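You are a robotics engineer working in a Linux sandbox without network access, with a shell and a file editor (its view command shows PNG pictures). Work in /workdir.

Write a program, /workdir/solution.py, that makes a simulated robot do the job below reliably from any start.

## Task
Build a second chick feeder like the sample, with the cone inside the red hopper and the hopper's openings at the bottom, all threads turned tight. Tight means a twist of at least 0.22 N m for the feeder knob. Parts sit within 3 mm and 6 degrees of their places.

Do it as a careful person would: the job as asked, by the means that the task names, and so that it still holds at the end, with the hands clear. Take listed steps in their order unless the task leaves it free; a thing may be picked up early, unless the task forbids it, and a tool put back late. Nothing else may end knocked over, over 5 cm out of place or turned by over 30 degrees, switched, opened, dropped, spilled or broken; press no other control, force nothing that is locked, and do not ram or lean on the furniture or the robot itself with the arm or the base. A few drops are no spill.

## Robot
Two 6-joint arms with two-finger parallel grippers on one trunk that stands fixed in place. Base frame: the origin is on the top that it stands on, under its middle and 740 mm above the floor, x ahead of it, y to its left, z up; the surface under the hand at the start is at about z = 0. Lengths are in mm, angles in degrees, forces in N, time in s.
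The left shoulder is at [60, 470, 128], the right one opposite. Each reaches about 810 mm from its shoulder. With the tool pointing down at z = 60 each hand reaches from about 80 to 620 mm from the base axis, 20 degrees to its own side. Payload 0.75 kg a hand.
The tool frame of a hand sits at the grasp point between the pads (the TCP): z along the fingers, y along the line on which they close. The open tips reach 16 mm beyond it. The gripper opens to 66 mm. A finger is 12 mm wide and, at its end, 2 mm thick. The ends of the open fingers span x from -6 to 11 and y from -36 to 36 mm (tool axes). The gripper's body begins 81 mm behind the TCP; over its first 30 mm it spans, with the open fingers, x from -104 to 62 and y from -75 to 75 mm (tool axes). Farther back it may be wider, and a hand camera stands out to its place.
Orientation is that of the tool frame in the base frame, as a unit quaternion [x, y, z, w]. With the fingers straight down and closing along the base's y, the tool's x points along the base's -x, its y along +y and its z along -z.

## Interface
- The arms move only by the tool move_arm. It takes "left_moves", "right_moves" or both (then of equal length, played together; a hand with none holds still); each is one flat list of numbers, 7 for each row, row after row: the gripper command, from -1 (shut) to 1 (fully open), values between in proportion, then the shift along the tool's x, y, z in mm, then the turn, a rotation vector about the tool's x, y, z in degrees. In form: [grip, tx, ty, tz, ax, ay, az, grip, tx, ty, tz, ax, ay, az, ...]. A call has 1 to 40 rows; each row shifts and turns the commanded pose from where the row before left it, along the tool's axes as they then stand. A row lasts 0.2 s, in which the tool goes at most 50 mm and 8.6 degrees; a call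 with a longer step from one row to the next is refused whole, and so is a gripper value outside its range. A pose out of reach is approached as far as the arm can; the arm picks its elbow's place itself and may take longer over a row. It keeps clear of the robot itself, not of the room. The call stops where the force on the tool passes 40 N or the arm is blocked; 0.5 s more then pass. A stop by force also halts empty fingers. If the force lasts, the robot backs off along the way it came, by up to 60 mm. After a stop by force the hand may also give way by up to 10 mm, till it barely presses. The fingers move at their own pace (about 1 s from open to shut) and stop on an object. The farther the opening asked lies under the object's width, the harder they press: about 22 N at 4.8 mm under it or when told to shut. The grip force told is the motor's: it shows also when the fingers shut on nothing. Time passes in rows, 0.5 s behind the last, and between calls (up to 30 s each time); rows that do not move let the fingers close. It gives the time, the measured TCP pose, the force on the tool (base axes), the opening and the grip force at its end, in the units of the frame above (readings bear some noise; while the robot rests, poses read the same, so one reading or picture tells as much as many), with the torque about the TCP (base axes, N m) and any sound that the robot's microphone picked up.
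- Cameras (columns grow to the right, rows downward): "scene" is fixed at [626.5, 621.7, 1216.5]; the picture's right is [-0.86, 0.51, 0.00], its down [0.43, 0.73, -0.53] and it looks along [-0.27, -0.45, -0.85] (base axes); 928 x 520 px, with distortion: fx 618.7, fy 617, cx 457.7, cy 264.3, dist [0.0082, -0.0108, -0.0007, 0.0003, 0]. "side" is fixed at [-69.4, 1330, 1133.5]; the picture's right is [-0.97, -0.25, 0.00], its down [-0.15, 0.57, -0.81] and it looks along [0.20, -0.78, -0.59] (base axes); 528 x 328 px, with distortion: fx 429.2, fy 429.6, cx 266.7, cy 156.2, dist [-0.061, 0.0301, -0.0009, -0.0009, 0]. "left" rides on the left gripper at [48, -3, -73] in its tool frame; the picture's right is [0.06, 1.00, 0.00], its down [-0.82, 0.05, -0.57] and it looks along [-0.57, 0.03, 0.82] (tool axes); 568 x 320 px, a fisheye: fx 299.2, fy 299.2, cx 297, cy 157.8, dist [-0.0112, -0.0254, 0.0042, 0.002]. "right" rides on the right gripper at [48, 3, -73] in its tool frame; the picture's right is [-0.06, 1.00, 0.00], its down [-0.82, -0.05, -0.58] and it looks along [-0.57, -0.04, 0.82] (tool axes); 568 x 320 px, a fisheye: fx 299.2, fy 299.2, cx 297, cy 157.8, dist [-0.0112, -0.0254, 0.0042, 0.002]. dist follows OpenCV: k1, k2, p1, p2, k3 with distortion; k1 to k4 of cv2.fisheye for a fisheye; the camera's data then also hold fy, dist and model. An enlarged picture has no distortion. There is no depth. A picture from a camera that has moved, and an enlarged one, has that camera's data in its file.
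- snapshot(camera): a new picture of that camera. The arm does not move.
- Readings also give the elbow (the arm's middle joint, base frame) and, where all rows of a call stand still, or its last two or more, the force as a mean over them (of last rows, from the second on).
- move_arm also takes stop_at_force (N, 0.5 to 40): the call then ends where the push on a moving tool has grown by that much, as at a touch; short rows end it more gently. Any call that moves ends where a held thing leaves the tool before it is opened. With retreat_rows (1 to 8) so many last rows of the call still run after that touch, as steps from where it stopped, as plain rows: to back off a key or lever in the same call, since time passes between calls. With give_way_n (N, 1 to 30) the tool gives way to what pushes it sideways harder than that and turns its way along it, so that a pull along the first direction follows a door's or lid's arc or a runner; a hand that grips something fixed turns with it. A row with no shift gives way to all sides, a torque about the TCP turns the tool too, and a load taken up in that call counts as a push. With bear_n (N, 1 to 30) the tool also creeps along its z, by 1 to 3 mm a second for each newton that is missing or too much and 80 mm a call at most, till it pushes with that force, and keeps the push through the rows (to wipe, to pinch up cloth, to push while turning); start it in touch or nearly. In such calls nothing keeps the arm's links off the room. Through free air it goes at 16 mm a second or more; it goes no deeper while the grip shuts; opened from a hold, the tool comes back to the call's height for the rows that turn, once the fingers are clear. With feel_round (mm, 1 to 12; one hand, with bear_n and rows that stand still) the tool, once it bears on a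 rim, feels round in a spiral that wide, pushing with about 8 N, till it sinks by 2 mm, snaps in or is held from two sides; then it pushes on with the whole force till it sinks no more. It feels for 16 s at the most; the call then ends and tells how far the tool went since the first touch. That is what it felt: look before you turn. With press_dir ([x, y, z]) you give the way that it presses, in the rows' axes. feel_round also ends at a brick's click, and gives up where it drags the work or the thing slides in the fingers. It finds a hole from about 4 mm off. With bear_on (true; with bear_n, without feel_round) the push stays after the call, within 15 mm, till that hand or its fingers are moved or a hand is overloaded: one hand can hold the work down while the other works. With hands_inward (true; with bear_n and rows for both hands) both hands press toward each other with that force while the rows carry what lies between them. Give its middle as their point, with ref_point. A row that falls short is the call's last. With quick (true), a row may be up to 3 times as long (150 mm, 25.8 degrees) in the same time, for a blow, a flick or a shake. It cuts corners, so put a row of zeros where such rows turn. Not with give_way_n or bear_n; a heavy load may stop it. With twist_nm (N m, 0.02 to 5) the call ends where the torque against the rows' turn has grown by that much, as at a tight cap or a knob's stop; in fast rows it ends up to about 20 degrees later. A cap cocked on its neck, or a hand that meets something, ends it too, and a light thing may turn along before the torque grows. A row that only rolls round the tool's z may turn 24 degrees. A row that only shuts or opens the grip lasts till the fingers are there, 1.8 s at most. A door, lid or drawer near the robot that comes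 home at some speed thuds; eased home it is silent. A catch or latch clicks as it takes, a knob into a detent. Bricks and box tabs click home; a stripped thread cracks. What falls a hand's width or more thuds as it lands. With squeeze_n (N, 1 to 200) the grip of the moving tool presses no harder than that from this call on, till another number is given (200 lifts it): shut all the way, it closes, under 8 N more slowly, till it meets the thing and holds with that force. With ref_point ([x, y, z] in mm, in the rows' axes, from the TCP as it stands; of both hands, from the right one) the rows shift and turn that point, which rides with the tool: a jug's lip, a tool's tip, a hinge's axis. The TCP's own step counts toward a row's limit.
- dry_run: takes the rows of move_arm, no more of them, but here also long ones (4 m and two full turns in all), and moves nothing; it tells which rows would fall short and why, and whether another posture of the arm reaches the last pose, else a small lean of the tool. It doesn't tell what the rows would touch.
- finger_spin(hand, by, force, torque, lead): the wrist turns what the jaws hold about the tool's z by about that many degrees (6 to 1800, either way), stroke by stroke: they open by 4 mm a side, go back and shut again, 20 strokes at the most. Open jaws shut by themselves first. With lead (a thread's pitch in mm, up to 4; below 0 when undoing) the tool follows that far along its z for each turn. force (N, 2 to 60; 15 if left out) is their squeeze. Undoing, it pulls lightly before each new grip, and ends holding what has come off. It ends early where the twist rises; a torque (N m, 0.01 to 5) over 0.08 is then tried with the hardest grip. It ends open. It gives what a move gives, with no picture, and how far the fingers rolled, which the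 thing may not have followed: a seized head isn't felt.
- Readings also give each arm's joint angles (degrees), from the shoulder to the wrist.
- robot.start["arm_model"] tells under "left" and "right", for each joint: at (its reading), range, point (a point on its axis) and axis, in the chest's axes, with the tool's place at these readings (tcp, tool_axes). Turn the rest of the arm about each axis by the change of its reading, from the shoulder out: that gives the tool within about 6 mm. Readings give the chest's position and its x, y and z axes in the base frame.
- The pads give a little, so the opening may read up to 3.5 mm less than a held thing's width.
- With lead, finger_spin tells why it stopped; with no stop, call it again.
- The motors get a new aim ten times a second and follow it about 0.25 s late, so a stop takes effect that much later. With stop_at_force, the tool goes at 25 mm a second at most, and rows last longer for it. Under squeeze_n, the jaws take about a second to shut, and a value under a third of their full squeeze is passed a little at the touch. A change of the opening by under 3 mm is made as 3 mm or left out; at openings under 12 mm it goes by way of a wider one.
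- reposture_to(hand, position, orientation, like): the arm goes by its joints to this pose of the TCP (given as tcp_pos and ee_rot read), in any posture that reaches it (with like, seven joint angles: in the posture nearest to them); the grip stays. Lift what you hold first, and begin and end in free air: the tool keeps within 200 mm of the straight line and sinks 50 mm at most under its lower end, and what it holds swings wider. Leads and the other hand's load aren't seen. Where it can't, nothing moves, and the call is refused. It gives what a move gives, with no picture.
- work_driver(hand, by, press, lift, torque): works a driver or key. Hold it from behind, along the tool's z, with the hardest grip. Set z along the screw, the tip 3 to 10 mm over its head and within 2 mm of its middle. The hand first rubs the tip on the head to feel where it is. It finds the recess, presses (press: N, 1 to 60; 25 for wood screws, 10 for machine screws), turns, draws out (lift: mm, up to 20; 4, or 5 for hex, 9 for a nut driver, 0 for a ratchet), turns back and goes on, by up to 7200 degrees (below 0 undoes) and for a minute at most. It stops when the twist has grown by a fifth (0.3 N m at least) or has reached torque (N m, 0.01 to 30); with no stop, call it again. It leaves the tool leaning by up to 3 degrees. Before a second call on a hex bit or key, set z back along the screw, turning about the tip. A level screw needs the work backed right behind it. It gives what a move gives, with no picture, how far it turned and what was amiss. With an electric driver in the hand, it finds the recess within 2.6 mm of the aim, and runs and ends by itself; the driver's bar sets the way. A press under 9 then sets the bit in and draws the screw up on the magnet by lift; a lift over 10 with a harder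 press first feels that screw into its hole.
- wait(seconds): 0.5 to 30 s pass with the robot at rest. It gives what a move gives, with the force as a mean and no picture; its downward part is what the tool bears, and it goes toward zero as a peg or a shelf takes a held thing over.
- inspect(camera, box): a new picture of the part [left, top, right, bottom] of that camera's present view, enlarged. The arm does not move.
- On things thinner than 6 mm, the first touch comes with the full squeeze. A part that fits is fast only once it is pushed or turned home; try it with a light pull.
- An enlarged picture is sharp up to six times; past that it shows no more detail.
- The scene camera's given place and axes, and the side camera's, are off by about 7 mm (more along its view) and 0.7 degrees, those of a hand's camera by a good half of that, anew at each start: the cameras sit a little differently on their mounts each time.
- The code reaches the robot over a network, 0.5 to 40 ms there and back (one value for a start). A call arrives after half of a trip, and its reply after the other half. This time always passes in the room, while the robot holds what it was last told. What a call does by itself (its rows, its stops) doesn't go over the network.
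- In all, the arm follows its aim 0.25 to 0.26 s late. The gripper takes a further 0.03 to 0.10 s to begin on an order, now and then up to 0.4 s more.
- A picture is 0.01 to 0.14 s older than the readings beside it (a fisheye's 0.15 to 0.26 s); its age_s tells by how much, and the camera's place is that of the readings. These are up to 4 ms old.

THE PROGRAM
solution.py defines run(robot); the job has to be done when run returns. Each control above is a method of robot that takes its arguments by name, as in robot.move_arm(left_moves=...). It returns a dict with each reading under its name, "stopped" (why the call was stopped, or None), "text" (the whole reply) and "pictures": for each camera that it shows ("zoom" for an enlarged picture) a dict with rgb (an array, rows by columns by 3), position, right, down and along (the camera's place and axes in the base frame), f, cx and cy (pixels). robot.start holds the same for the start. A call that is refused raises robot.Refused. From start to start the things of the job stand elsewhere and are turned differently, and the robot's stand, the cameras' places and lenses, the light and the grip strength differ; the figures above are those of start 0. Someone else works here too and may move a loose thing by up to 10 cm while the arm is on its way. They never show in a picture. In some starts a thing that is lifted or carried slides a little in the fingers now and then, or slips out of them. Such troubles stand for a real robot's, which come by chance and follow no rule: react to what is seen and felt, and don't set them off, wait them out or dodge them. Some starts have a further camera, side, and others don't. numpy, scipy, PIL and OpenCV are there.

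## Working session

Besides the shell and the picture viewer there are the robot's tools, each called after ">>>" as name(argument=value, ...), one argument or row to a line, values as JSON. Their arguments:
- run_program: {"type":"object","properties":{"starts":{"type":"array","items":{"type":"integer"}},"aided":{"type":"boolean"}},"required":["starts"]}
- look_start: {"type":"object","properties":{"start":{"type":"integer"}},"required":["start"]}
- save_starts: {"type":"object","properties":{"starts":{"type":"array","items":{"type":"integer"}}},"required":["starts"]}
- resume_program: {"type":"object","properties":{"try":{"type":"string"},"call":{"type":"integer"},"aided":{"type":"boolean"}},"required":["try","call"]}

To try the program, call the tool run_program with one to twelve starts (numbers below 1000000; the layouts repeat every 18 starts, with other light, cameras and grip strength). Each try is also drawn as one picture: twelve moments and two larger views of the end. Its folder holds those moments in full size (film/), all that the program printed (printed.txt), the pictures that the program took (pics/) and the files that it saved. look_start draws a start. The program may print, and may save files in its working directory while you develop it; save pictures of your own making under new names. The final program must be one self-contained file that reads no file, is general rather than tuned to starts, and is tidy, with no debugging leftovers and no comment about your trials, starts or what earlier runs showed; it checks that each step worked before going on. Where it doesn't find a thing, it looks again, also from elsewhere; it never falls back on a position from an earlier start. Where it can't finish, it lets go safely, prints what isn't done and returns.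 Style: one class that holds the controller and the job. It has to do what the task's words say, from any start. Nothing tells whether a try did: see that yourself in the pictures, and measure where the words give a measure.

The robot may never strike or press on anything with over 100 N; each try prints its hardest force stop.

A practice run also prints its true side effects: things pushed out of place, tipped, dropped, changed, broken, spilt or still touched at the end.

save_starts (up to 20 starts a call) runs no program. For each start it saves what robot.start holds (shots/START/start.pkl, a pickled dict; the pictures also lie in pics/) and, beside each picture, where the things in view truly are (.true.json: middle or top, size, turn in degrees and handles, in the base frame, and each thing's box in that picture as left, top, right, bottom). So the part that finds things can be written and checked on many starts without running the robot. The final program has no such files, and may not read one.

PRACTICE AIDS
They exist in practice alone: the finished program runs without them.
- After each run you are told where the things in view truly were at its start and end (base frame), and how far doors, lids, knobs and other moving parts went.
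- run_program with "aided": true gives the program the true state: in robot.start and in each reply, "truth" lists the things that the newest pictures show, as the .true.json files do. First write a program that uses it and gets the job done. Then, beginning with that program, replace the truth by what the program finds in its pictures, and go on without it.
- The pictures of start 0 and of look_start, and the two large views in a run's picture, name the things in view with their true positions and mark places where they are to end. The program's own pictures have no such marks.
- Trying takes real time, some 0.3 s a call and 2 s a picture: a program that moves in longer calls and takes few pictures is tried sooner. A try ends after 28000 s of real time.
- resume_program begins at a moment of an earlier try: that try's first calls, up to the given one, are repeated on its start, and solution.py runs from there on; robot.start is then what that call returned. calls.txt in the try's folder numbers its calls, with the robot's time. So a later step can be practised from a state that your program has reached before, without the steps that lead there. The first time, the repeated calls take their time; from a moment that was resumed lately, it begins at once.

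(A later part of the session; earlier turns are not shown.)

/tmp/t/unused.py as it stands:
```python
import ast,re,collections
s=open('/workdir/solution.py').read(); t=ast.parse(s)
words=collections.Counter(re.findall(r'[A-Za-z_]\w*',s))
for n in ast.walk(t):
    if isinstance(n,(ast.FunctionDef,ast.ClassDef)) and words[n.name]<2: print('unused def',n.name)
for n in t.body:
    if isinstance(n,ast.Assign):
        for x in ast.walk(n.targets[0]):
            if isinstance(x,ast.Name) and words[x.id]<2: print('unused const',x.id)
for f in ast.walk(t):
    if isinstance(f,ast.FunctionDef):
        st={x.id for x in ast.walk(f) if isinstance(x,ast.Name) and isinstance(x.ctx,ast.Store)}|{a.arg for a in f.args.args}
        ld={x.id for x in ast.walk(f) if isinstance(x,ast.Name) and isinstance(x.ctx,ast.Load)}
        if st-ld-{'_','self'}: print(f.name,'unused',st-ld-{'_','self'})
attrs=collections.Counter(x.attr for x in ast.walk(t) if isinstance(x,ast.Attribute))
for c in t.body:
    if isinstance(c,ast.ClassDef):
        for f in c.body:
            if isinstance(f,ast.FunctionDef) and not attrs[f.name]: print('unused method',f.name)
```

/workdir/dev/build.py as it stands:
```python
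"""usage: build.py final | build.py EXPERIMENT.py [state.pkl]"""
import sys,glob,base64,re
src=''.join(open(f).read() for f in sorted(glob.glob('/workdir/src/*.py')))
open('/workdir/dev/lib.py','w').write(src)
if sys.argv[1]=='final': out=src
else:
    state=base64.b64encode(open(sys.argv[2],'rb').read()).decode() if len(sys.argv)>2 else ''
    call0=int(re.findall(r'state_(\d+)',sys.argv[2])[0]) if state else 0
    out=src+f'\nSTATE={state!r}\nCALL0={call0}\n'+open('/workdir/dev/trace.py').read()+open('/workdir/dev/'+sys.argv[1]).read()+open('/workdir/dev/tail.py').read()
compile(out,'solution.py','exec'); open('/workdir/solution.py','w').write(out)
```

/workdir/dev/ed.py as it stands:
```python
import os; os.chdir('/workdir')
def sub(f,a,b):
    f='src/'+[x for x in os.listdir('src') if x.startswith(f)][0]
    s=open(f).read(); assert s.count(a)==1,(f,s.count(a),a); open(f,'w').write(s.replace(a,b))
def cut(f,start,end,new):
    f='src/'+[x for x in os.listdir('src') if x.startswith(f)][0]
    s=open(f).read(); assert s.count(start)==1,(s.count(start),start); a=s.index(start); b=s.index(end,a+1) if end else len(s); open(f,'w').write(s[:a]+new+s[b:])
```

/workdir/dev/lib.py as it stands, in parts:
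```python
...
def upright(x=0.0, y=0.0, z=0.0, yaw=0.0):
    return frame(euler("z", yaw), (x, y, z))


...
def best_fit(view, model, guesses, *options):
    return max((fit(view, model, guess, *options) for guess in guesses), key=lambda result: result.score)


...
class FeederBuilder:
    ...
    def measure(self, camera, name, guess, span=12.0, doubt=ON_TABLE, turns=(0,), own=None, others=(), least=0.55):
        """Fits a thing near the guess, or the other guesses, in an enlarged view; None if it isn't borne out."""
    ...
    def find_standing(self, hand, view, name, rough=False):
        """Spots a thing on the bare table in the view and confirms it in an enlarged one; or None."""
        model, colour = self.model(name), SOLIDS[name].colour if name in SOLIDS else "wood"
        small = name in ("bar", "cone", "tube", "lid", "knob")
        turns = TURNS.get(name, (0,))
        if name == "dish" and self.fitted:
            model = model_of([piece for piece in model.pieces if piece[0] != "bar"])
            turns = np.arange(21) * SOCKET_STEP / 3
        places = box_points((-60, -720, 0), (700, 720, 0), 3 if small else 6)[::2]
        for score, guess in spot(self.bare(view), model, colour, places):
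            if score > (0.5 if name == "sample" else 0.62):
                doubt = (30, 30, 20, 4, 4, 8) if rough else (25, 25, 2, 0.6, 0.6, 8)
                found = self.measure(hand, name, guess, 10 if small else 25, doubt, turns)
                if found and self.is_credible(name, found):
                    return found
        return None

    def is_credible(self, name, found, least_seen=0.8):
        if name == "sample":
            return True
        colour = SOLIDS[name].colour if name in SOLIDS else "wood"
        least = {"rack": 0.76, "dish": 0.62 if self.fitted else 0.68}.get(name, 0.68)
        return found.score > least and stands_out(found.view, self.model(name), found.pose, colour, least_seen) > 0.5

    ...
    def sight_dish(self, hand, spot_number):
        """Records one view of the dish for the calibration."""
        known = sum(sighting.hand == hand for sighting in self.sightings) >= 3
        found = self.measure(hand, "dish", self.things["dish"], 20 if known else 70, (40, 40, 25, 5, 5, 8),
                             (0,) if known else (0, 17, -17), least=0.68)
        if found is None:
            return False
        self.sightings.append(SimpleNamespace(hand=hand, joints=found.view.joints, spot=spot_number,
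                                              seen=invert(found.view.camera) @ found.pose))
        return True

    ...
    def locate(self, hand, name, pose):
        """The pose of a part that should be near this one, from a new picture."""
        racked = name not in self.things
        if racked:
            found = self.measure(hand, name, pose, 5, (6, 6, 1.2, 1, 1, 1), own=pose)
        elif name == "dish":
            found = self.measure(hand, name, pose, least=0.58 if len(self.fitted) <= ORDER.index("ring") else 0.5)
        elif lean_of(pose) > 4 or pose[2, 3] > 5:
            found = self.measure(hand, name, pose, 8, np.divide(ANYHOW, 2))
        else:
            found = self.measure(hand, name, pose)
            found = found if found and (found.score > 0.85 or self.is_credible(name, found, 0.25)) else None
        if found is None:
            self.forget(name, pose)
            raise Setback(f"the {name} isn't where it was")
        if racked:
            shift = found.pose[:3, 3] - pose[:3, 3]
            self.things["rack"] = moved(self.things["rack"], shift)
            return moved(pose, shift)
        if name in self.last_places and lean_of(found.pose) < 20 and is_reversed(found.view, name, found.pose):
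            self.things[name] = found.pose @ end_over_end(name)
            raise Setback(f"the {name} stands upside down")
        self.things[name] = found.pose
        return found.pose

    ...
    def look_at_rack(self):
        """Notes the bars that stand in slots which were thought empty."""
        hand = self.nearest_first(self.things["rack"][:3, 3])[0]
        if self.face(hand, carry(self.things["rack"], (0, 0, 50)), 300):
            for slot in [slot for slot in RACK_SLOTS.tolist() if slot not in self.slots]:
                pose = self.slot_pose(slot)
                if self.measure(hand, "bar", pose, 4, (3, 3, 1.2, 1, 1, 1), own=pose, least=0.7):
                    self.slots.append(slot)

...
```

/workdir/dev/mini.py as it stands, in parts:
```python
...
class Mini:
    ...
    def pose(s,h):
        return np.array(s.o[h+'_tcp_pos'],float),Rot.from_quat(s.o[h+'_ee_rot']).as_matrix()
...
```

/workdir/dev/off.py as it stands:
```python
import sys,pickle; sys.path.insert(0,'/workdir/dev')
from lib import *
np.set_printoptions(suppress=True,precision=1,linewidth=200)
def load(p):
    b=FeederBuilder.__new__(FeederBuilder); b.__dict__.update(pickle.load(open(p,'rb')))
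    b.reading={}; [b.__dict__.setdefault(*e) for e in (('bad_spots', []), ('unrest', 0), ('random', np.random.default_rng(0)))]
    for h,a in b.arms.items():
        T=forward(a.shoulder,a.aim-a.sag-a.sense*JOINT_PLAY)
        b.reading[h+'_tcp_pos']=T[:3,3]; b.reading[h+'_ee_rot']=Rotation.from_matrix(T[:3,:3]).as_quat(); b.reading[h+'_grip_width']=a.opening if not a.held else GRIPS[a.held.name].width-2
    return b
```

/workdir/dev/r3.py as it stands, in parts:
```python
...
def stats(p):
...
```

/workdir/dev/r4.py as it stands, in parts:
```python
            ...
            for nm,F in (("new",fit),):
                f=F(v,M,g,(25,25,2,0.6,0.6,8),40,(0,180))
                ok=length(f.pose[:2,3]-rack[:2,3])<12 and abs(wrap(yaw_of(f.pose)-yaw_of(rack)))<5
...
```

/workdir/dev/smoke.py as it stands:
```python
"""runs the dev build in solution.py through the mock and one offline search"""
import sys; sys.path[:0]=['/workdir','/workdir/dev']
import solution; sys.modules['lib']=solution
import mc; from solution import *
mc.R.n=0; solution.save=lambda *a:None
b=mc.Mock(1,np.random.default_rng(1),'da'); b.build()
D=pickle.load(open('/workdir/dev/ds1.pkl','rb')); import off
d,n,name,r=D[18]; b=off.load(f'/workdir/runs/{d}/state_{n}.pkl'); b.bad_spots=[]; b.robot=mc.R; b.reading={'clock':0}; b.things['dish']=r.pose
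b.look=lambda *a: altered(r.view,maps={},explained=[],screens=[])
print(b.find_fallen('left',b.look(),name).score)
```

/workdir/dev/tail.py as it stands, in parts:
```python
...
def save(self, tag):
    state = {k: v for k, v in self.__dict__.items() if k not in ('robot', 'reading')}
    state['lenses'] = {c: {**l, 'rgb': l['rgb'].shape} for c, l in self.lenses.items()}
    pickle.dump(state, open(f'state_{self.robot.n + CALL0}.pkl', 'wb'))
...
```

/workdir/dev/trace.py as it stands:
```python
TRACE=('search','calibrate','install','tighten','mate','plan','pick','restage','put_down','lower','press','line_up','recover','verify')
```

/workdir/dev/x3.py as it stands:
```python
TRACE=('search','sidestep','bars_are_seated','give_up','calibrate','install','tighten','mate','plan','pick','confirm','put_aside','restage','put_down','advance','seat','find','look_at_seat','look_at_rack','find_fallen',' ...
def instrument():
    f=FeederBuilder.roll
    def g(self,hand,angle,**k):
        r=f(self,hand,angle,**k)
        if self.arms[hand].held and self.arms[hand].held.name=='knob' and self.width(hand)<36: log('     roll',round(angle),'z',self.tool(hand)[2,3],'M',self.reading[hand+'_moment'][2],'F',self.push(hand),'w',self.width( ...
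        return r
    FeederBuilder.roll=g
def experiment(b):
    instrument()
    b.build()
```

>>> save_starts(
  starts=[1000,1001,1002,1003,1004,1005,1006,1007,1008,1009,1010,1011,1012,1013,1014,1015,1016,1017,1018,1019],
)

```text
shots/1000: start.pkl, pics/000_scene.true.json, pics/000_right.true.json, pics/000_left.true.json, pics/000_side.true.json
shots/1001: start.pkl, pics/000_scene.true.json, pics/000_right.true.json, pics/000_left.true.json, pics/000_side.true.json
shots/1002: start.pkl, pics/000_scene.true.json, pics/000_right.true.json, pics/000_left.true.json, pics/000_side.true.json
shots/1003: start.pkl, pics/000_scene.true.json, pics/000_right.true.json, pics/000_left.true.json, pics/000_side.true.json
shots/1004: start.pkl, pics/000_scene.true.json, pics/000_right.true.json, pics/000_left.true.json, pics/000_side.true.json
shots/1005: start.pkl, pics/000_scene.true.json, pics/000_right.true.json, pics/000_left.true.json, pics/000_side.true.json
shots/1006: start.pkl, pics/000_scene.true.json, pics/000_right.true.json, pics/000_left.true.json, pics/000_side.true.json
shots/1007: start.pkl, pics/000_scene.true.json, pics/000_right.true.json, pics/000_left.true.json, pics/000_side.true.json
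shots/1008: start.pkl, pics/000_scene.true.json, pics/000_right.true.json, pics/000_left.true.json, pics/000_side.true.json
shots/1009: start.pkl, pics/000_scene.true.json, pics/000_right.true.json, pics/000_left.true.json, pics/000_side.true.json
shots/1010: start.pkl, pics/000_scene.true.json, pics/000_right.true.json, pics/000_left.true.json, pics/000_side.true.json
shots/1011: start.pkl, pics/000_scene.true.json, pics/000_right.true.json, pics/000_left.true.json, pics/000_side.true.json
shots/1012: start.pkl, pics/000_scene.true.json, pics/000_right.true.json, pics/000_left.true.json, pics/000_side.true.json
shots/1013: start.pkl, pics/000_scene.true.json, pics/000_right.true.json, pics/000_left.true.json, pics/000_side.true.json
shots/1014: start.pkl, pics/000_scene.true.json, pics/000_right.true.json, pics/000_left.true.json, pics/000_side.true.json
shots/1015: start.pkl, pics/000_scene.true.json, pics/000_right.true.json, pics/000_left.true.json, pics/000_side.true.json
shots/1016: start.pkl, pics/000_scene.true.json, pics/000_right.true.json, pics/000_left.true.json, pics/000_side.true.json
shots/1017: start.pkl, pics/000_scene.true.json, pics/000_right.true.json, pics/000_left.true.json, pics/000_side.true.json
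shots/1018: start.pkl, pics/000_scene.true.json, pics/000_right.true.json, pics/000_left.true.json, pics/000_side.true.json
shots/1019: start.pkl, pics/000_scene.true.json, pics/000_right.true.json, pics/000_left.true.json, pics/000_side.true.json
```

```bash
cd /workdir; python3 - <<'E'
from PIL import Image
import os
L=[('041_start15',67),('041_start15',68),('037_start66',107),('047_start75',72),('046_start16',187),('046_start9',154),('047_start83',95),('046_start13',35),('048_start13',8),('049_start9',92)]
im=Image.new('RGB',(1900,760))
for i,(r,n) in enumerate(L):
    p=f'runs/{r}/fit{n:03d}.jpg'
    if os.path.exists(p):
        a=Image.open(p);a.thumbnail((380,380));im.paste(a,(i%5*380,i//5*380))
    else: print('missing',p)
im.save('v/m.png')
E
grep -n -B8 -A8 "fit67 " runs/041_start15/log.txt | cut -c1-150; grep -n -B4 -A6 "fit154 " runs/046_start9/log.txt | cut -c1-150; grep -n -B4 -A4 "fit187 " runs/046_start16/log.txt | cut -c1-150
```

```text
179-[294 t441] look_at_seat bar [-15. -67.  12.]
180-   fit63 bar+cone+dish 0.79 n513 [348.3  77.5   0. ] yaw 163.0 lean 0.1 d [ 0.4 -0.1 -0.4]
181-[296 t445] is_seated left bar [-15. -67.  12.]
182-   fit64 bar 0.16 n181 [382.8 137.7  15.9] yaw 162.9 lean 1.8 d [1.4 1.2 3.7]
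183-   -> is_seated False
184-   fit65 bar 0.25 n162 [375.9 127.3  48.1] yaw 162.8 lean 1.2 d [ -5.8 -10.   29.9]
185-   fit66 bar+cone+dish 0.88 n698 [348.6  78.4   0.6] yaw 162.9 lean 0.1 d [0.3 1.  0.6]
186-[301 t455] is_seated right bar [-15. -67.  12.]
187:   fit67 bar 0.47 n91 [385.  137.   14.1] yaw 162.9 lean 0.2 d [ 1.9 -1.   1.4]
188-   -> is_seated False
189-   fit68 bar 0.48 n41 [383.3 137.4  18.3] yaw 162.7 lean 1.3 d [ 0.7  0.2 -0.4]
190-   -> look_at_seat False
191-[306 t464] find_fallen left  bar
192-   anyhow69 bar 1s [411. 219.   5.]
193-   fit70 bar 0.86 n190 [368.6 197.9   8.1] yaw -54.0 lean 89.7 d [-0.8  0.7  3.2]
194-   -> find_fallen 0.86 [368.6 197.9   8.1] yaw -54.0 lean 89.7
195-   -> find False
463-    -> -0.1 tool [ 126.4 -149.   115.6] F [ 0.1 -0.8  1.7] w 63.5
464-    -> None tool [ 124.7 -148.6  151.7] F [ 0.7  0.8 -3.7] w 55.1 part [ 126.  -142.5   36.1] yaw 94.6 lean 1.3
465-[747 t1202] mate right [ 0.  0. 10.]
466-   fit153 tube 0.99 n217 [ 54.   -0.7 101.6] yaw 179.9 lean 149.8 d [-0.8  0.3 -0.3]
467:   fit154 bar+cone+dish+ring 0.37 n338 [209.2 -12.2  -0.4] yaw 162.2 lean 0.4 d [-7.1 -5.7  0.1]
468-   RAISED mate the dish isn't where it was
469-   RAISED install the dish isn't where it was
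470-[750 t1207] install tube [ 0.  0. 10.]
471-[750 t1207] search ['dish']
472-   fit155 bar+cone+dish+ring 0.40 n979 [201.7 -13.1   0.9] yaw 110.1 lean 0.3 d [-1.5 13.6  0.9]
473-   fit156 bar+cone+dish+ring 0.46 n755 [202.1 -15.   -0.2] yaw 161.1 lean 0.1 d [-1.2  6.  -0.2]
401-[606 t910] advance right [220.  12. 111.]  10
402-    -> 2.4 tool [221.   12.4 112.2] F [ 1.2  3.7 19.9] w 55.2 part [163.2  -0.   92.5] yaw -115.3 lean 3.6
403-    -> 2.3 tool [221.   12.3 112.2] F [-2.3  1.4 16.9] w 55.2 part [163.1  -0.2  92.4] yaw -115.3 lean 3.8
404-[617 t922] is_seated right ring [ 0.  0. 90.]
405:   fit187 ring 0.60 n332 [162.   -2.3  94.3] yaw 144.1 lean 1.4 d [-1.7  1.3  4.2]
406-   -> is_seated False
407-   RAISED install the ring isn't seen on its seat
408-[618 t922] install ring [ 0.  0. 90.]
409-[618 t922] find ring [ 0.  0. 90.]
```

View /workdir/v/m.png

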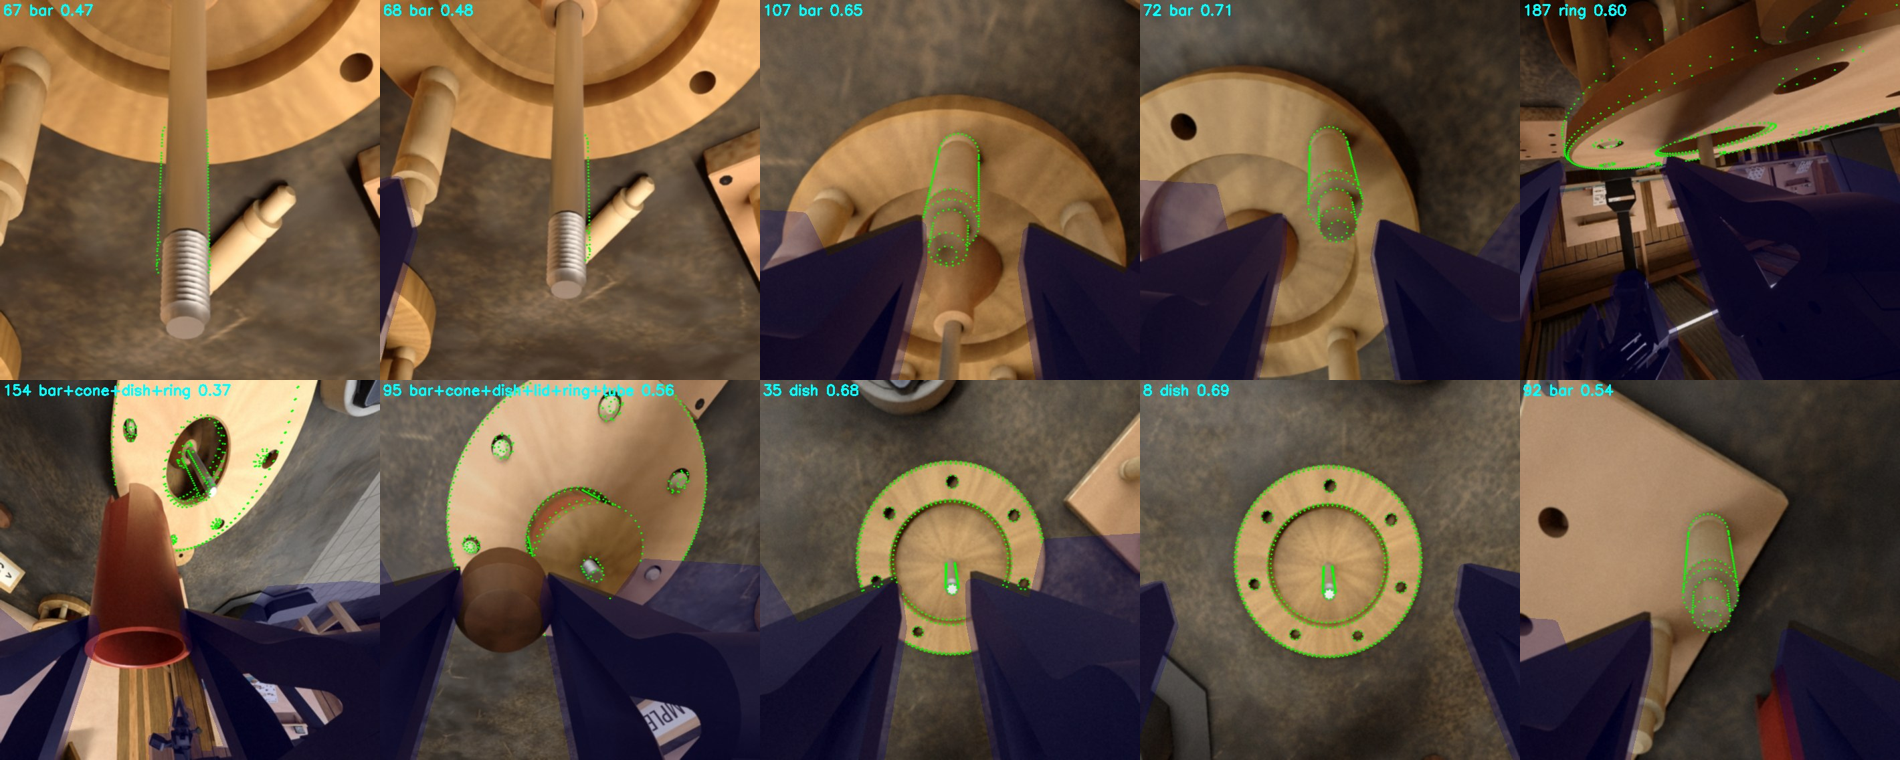

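```bash
cd /workdir; cat > dev/e27.py <<'E'
from ed import *
sub('d','''                if found and self.is_credible(name, found):
                    return found
''','''                if found and name == "rack":  # its rows of bars also match end for end, half a pitch along
                    alike = [found.pose @ upright(0, 25 * step, 0, 180 * step) for step in (-2, -1, 1, 2)]
                    found = self.measure(hand, name, found.pose, 20, doubt, others=alike)
                if found and self.is_credible(name, found):
                    return found
''')
sub('d','''least = {"rack": 0.76, "dish": 0.62 if self.fitted else 0.68}.get(name, 0.68)''','''least = 0.62 if name == "rack" or (name == "dish" and self.fitted) else 0.68''')
sub('d','''(0,) if known else (0, 17, -17), least=0.68)''','''(0,) if known else (0, 17, -17), least=0.64)''')
sub('e','''(6, 6, 1.2, 1, 1, 1), own=pose)''','''(6, 6, 1.2, 1, 1, 1), own=pose, least=0.35)  # wood on wood''')
sub('e','''ORDER.index("ring") else 0.5)''','''ORDER.index("ring") else 0.47)''')
sub('z','''(3, 3, 1.2, 1, 1, 1), own=pose, least=0.7):''','''(3, 3, 1.2, 1, 1, 1), own=pose):''')
E
cd dev && python3 e27.py && cd .. && cat src/*.py > dev/lib.py
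python3 - <<'E'
s=open('dev/r4.py').read()
s=s.replace("f=F(v,M,g,(25,25,2,0.6,0.6,8),40,(0,180))","D=(25,25,2,0.6,0.6,8); f=F(v,M,g,D,25,(0,180)); f=best_fit(v,M,[f.pose]+[f.pose@upright(0,25*k,0,180*k) for k in (-2,-1,1,2)],D,20)")
open('dev/r4.py','w').write(s)
E
(python3 dev/r4.py 047:72 047:73 047:74 047:76 047:77 047:78 > /tmp/a.txt 2>&1 & python3 dev/r4.py 048:9 041:15 047:75 047:80 047:81 047:82 047:83 047:79 > /tmp/b.txt 2>&1; wait); echo "rows, flips"; cat /tmp/a.txt /tmp/b.txt | wc -l;  cat /tmp/a.txt /tmp/b.txt | grep -o '!' | wc -l; tail -2 /tmp/b.txt
cat > dev/r5.py <<'E'
import sys; sys.path.insert(0,'dev')
from r3 import *
rows=[]
for d in glob.glob('shots/1???')+glob.glob('runs/05[56]*')+['runs/041_start9']:
    st=int(d.replace('start','/').split('/')[-1])
    rows.append((st,*stats(d+'/pics/000_left.png'),*stats(d+'/pics/000_right.png')))
rows=np.array(rows); np.set_printoptions(suppress=True,precision=2,linewidth=200)
for k in (rows[:,1],rows[:,4],np.minimum(rows[:,1],rows[:,4])): print(rows[np.argsort(-k)[:7]])
E
python3 dev/r5.py
```

```text
rows, flips
30
0
047:79 64 left share 1.00 old new 0.84  0.84  0.84  0.84  0.84  0.84 
047:79 66 left share 1.00 old new 0.83  0.83  0.83  0.83  0.83  0.83 
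[[1008.      1.33    1.17    0.57    1.1     0.83    0.77]
 [ 119.      1.28    1.13    0.66    0.85    1.61    0.52]
 [   9.      1.24    2.1     0.66    0.58    1.94    0.65]
 [ 107.      1.16    1.68    0.59    0.82    0.92    0.53]
 [ 125.      1.12    1.06    0.69    0.95    2.01    0.45]
 [ 105.      1.1     1.02    0.58    0.51    1.1     0.6 ]
 [ 126.      1.1     1.51    0.5     0.87    2.14    0.82]]
[[1012.      0.82    1.27    0.56    1.14    1.74    0.58]
 [1008.      1.33    1.17    0.57    1.1     0.83    0.77]
 [ 106.      0.86    2.31    0.54    1.      1.11    0.39]
 [1019.      0.89    1.37    0.49    0.96    2.13    0.45]
 [ 125.      1.12    1.06    0.69    0.95    2.01    0.45]
 [ 120.      0.89    2.22    0.57    0.94    0.88    0.67]
 [ 117.      0.79    0.94    0.53    0.92    0.79    0.48]]
[[1008.      1.33    1.17    0.57    1.1     0.83    0.77]
 [ 125.      1.12    1.06    0.69    0.95    2.01    0.45]
 [ 112.      0.98    2.16    0.59    0.91    2.05    0.51]
 [1019.      0.89    1.37    0.49    0.96    2.13    0.45]
 [ 120.      0.89    2.22    0.57    0.94    0.88    0.67]
 [ 108.      0.87    1.08    0.66    0.9     1.71    0.47]
 [ 126.      1.1     1.51    0.5     0.87    2.14    0.82]]
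```

>>> save_starts(
  starts=[1020,1021,1022,1023,1024,1025,1026,1027,1028,1029,1030,1031,1032,1033,1034,1035,1036,1037,1038,1039],
)

```text
shots/1020: start.pkl, pics/000_scene.true.json, pics/000_right.true.json, pics/000_left.true.json, pics/000_side.true.json
shots/1021: start.pkl, pics/000_scene.true.json, pics/000_right.true.json, pics/000_left.true.json, pics/000_side.true.json
shots/1022: start.pkl, pics/000_scene.true.json, pics/000_right.true.json, pics/000_left.true.json, pics/000_side.true.json
shots/1023: start.pkl, pics/000_scene.true.json, pics/000_right.true.json, pics/000_left.true.json, pics/000_side.true.json
shots/1024: start.pkl, pics/000_scene.true.json, pics/000_right.true.json, pics/000_left.true.json, pics/000_side.true.json
shots/1025: start.pkl, pics/000_scene.true.json, pics/000_right.true.json, pics/000_left.true.json, pics/000_side.true.json
shots/1026: start.pkl, pics/000_scene.true.json, pics/000_right.true.json, pics/000_left.true.json, pics/000_side.true.json
shots/1027: start.pkl, pics/000_scene.true.json, pics/000_right.true.json, pics/000_left.true.json, pics/000_side.true.json
shots/1028: start.pkl, pics/000_scene.true.json, pics/000_right.true.json, pics/000_left.true.json, pics/000_side.true.json
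shots/1029: start.pkl, pics/000_scene.true.json, pics/000_right.true.json, pics/000_left.true.json, pics/000_side.true.json
shots/1030: start.pkl, pics/000_scene.true.json, pics/000_right.true.json, pics/000_left.true.json, pics/000_side.true.json
shots/1031: start.pkl, pics/000_scene.true.json, pics/000_right.true.json, pics/000_left.true.json, pics/000_side.true.json
shots/1032: start.pkl, pics/000_scene.true.json, pics/000_right.true.json, pics/000_left.true.json, pics/000_side.true.json
shots/1033: start.pkl, pics/000_scene.true.json, pics/000_right.true.json, pics/000_left.true.json, pics/000_side.true.json
shots/1034: start.pkl, pics/000_scene.true.json, pics/000_right.true.json, pics/000_left.true.json, pics/000_side.true.json
shots/1035: start.pkl, pics/000_scene.true.json, pics/000_right.true.json, pics/000_left.true.json, pics/000_side.true.json
shots/1036: start.pkl, pics/000_scene.true.json, pics/000_right.true.json, pics/000_left.true.json, pics/000_side.true.json
shots/1037: start.pkl, pics/000_scene.true.json, pics/000_right.true.json, pics/000_left.true.json, pics/000_side.true.json
shots/1038: start.pkl, pics/000_scene.true.json, pics/000_right.true.json, pics/000_left.true.json, pics/000_side.true.json
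shots/1039: start.pkl, pics/000_scene.true.json, pics/000_right.true.json, pics/000_left.true.json, pics/000_side.true.json
```

>>> save_starts(
  starts=[1040,1041,1042,1043,1044,1045,1046,1047,1048,1049,1050,1051,1052,1053,1054,1055,1056,1057,1058,1059],
)

```text
shots/1040: start.pkl, pics/000_scene.true.json, pics/000_right.true.json, pics/000_left.true.json, pics/000_side.true.json
shots/1041: start.pkl, pics/000_scene.true.json, pics/000_right.true.json, pics/000_left.true.json, pics/000_side.true.json
shots/1042: start.pkl, pics/000_scene.true.json, pics/000_right.true.json, pics/000_left.true.json, pics/000_side.true.json
shots/1043: start.pkl, pics/000_scene.true.json, pics/000_right.true.json, pics/000_left.true.json, pics/000_side.true.json
shots/1044: start.pkl, pics/000_scene.true.json, pics/000_right.true.json, pics/000_left.true.json, pics/000_side.true.json
shots/1045: start.pkl, pics/000_scene.true.json, pics/000_right.true.json, pics/000_left.true.json, pics/000_side.true.json
shots/1046: start.pkl, pics/000_scene.true.json, pics/000_right.true.json, pics/000_left.true.json, pics/000_side.true.json
shots/1047: start.pkl, pics/000_scene.true.json, pics/000_right.true.json, pics/000_left.true.json, pics/000_side.true.json
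shots/1048: start.pkl, pics/000_scene.true.json, pics/000_right.true.json, pics/000_left.true.json, pics/000_side.true.json
shots/1049: start.pkl, pics/000_scene.true.json, pics/000_right.true.json, pics/000_left.true.json, pics/000_side.true.json
shots/1050: start.pkl, pics/000_scene.true.json, pics/000_right.true.json, pics/000_left.true.json, pics/000_side.true.json
shots/1051: start.pkl, pics/000_scene.true.json, pics/000_right.true.json, pics/000_left.true.json, pics/000_side.true.json
shots/1052: start.pkl, pics/000_scene.true.json, pics/000_right.true.json, pics/000_left.true.json, pics/000_side.true.json
shots/1053: start.pkl, pics/000_scene.true.json, pics/000_right.true.json, pics/000_left.true.json, pics/000_side.true.json
shots/1054: start.pkl, pics/000_scene.true.json, pics/000_right.true.json, pics/000_left.true.json, pics/000_side.true.json
shots/1055: start.pkl, pics/000_scene.true.json, pics/000_right.true.json, pics/000_left.true.json, pics/000_side.true.json
shots/1056: start.pkl, pics/000_scene.true.json, pics/000_right.true.json, pics/000_left.true.json, pics/000_side.true.json
shots/1057: start.pkl, pics/000_scene.true.json, pics/000_right.true.json, pics/000_left.true.json, pics/000_side.true.json
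shots/1058: start.pkl, pics/000_scene.true.json, pics/000_right.true.json, pics/000_left.true.json, pics/000_side.true.json
shots/1059: start.pkl, pics/000_scene.true.json, pics/000_right.true.json, pics/000_left.true.json, pics/000_side.true.json
```

```bash
cd /workdir; python3 dev/r5.py; python3 - <<'E'
from PIL import Image, ImageDraw
im=Image.new('RGB',(1900,107*6))
for i in range(60):
    a=Image.open(f'shots/{1000+i}/pics/000_left.png').convert('RGB');a.thumbnail((190,107));ImageDraw.Draw(a).text((2,2),str(1000+i),fill='yellow');im.paste(a,(i%10*190,i//10*107))
im.save('v/m.png')
import glob,numpy as np,cv2
tiles=[]
for d in sorted(glob.glob('runs/05[56]*')):
    if d.endswith('119'): continue
    z=sorted(glob.glob(d+'/pics/*_zoom.png'),key=lambda p:int(p.split('/')[-1].split('_')[0]))
    def red(p):
        a=np.array(Image.open(p).convert('RGB').resize((100,100))).astype(float)+4
        return ((a[...,0]>2.1*a[...,1])&(a[...,0]>70)&(a[...,2]>0.6*a[...,1]))[:,25:75].mean()
    z=z[-45:]; r=np.array([red(p) for p in z]); k=int(np.argmax(r))
    a=Image.open(z[k]).convert('RGB'); a.thumbnail((316,316)); ImageDraw.Draw(a).text((2,2),d[-3:]+' '+z[k].split('/')[-1],fill='yellow'); tiles.append(a)
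im=Image.new('RGB',(316*6,316*4))
for i,a in enumerate(tiles): im.paste(a,(i%6*316,i//6*316))
im.save('v/m2.png')
E
```

```text
[[1008.      1.33    1.17    0.57    1.1     0.83    0.77]
 [ 119.      1.28    1.13    0.66    0.85    1.61    0.52]
 [   9.      1.24    2.1     0.66    0.58    1.94    0.65]
 [1059.      1.2     1.22    0.56    0.9     1.34    0.48]
 [ 107.      1.16    1.68    0.59    0.82    0.92    0.53]
 [ 125.      1.12    1.06    0.69    0.95    2.01    0.45]
 [1039.      1.11    1.46    0.7     0.9     0.79    0.47]]
[[1026.      0.61    0.9     0.58    1.26    1.04    0.66]
 [1048.      1.09    1.01    0.7     1.24    1.76    0.59]
 [1046.      0.73    1.28    0.56    1.22    1.52    0.73]
 [1056.      0.72    2.3     0.79    1.16    1.34    0.63]
 [1012.      0.82    1.27    0.56    1.14    1.74    0.58]
 [1023.      0.79    1.57    0.6     1.13    1.93    0.45]
 [1008.      1.33    1.17    0.57    1.1     0.83    0.77]]
[[1008.      1.33    1.17    0.57    1.1     0.83    0.77]
 [1048.      1.09    1.01    0.7     1.24    1.76    0.59]
 [1030.      0.99    0.98    0.47    0.96    1.87    0.52]
 [ 125.      1.12    1.06    0.69    0.95    2.01    0.45]
 [ 112.      0.98    2.16    0.59    0.91    2.05    0.51]
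 [1039.      1.11    1.46    0.7     0.9     0.79    0.47]
 [1059.      1.2     1.22    0.56    0.9     1.34    0.48]]
```

View /workdir/v/m.png

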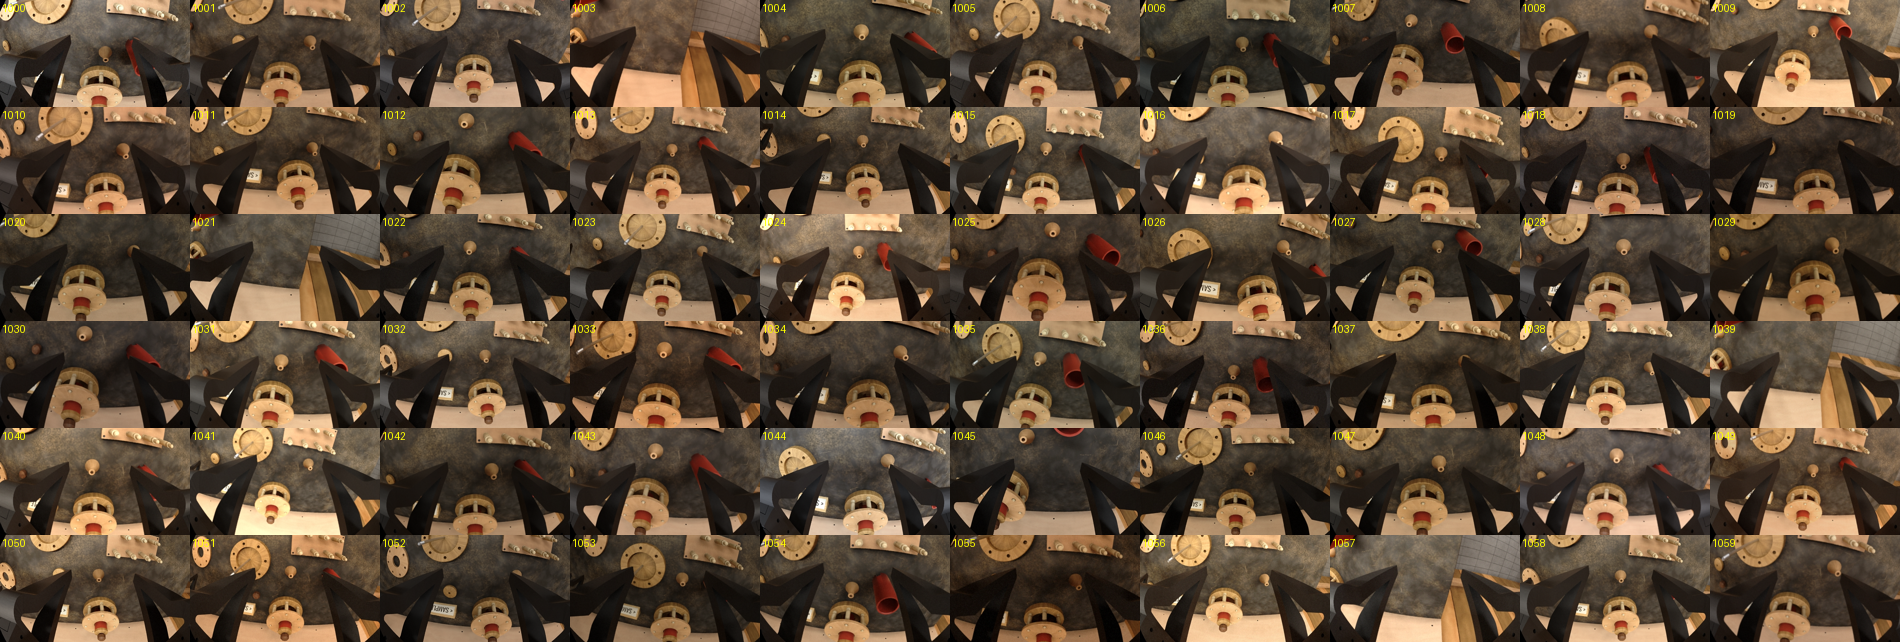

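View /workdir/v/m2.png

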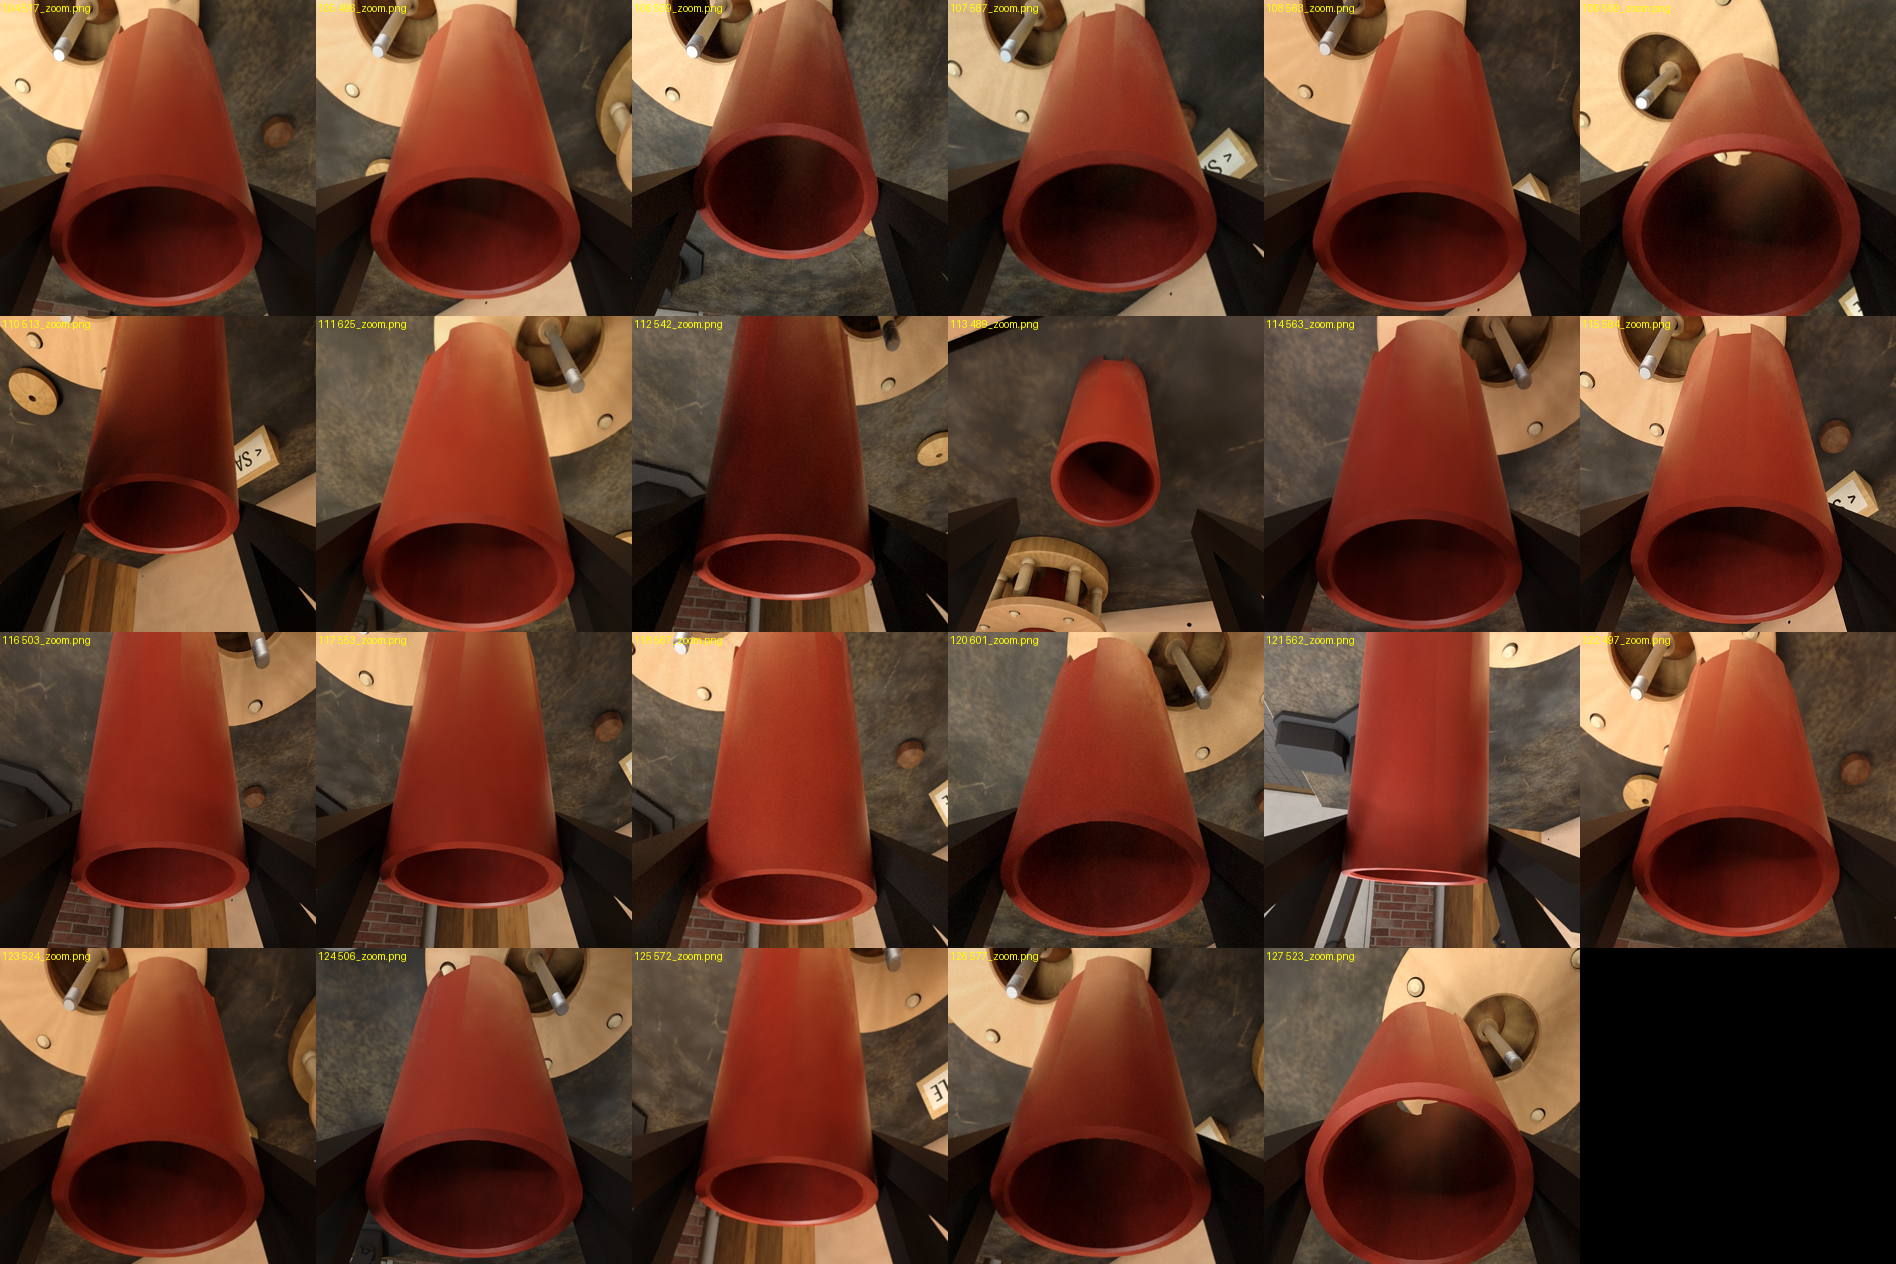

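```bash
cd /workdir; python3 dev/build.py x3.py && cd /tmp/t && python3 /workdir/dev/smoke.py 2>&1 | tail -5; awk 'length>120' /workdir/src/*.py; python3 /tmp/t/unused.py
```

```text
Setback: no hand can get at the knob.
Setback: no hand can get at the knob.
Setback: no hand can get at the knob.
Not done. Still to fit: knob.
0.9117
unused def __getattr__
unused const LAST
best_fit unused {'pts', 'ways'}
save unused {'tag'}
unused method __init__
unused method __init__
unused method __getattr__
```

```bash
cd /workdir; cat dev/smoke.py | head -70; mv src src_new; cp -r dev/src_055 src; python3 dev/build.py x3.py; (cd /tmp/t && python3 /workdir/dev/smoke.py 2>&1 | tail -3); rm -r src; mv src_new src; python3 dev/build.py x3.py; diff -r src dev/src_055 | grep -c '^<'
```

```text
"""runs the dev build in solution.py through the mock and one offline search"""
import sys; sys.path[:0]=['/workdir','/workdir/dev']
import solution; sys.modules['lib']=solution
import mc; from solution import *
mc.R.n=0; solution.save=lambda *a:None
b=mc.Mock(1,np.random.default_rng(1),'da'); b.build()
D=pickle.load(open('/workdir/dev/ds1.pkl','rb')); import off
d,n,name,r=D[18]; b=off.load(f'/workdir/runs/{d}/state_{n}.pkl'); b.bad_spots=[]; b.robot=mc.R; b.reading={'clock':0}; b.things['dish']=r.pose
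b.look=lambda *a: altered(r.view,maps={},explained=[],screens=[])
print(b.find_fallen('left',b.look(),name).score)
Setback: no hand can get at the knob.
Not done. Still to fit: knob.
0.9117
11
```

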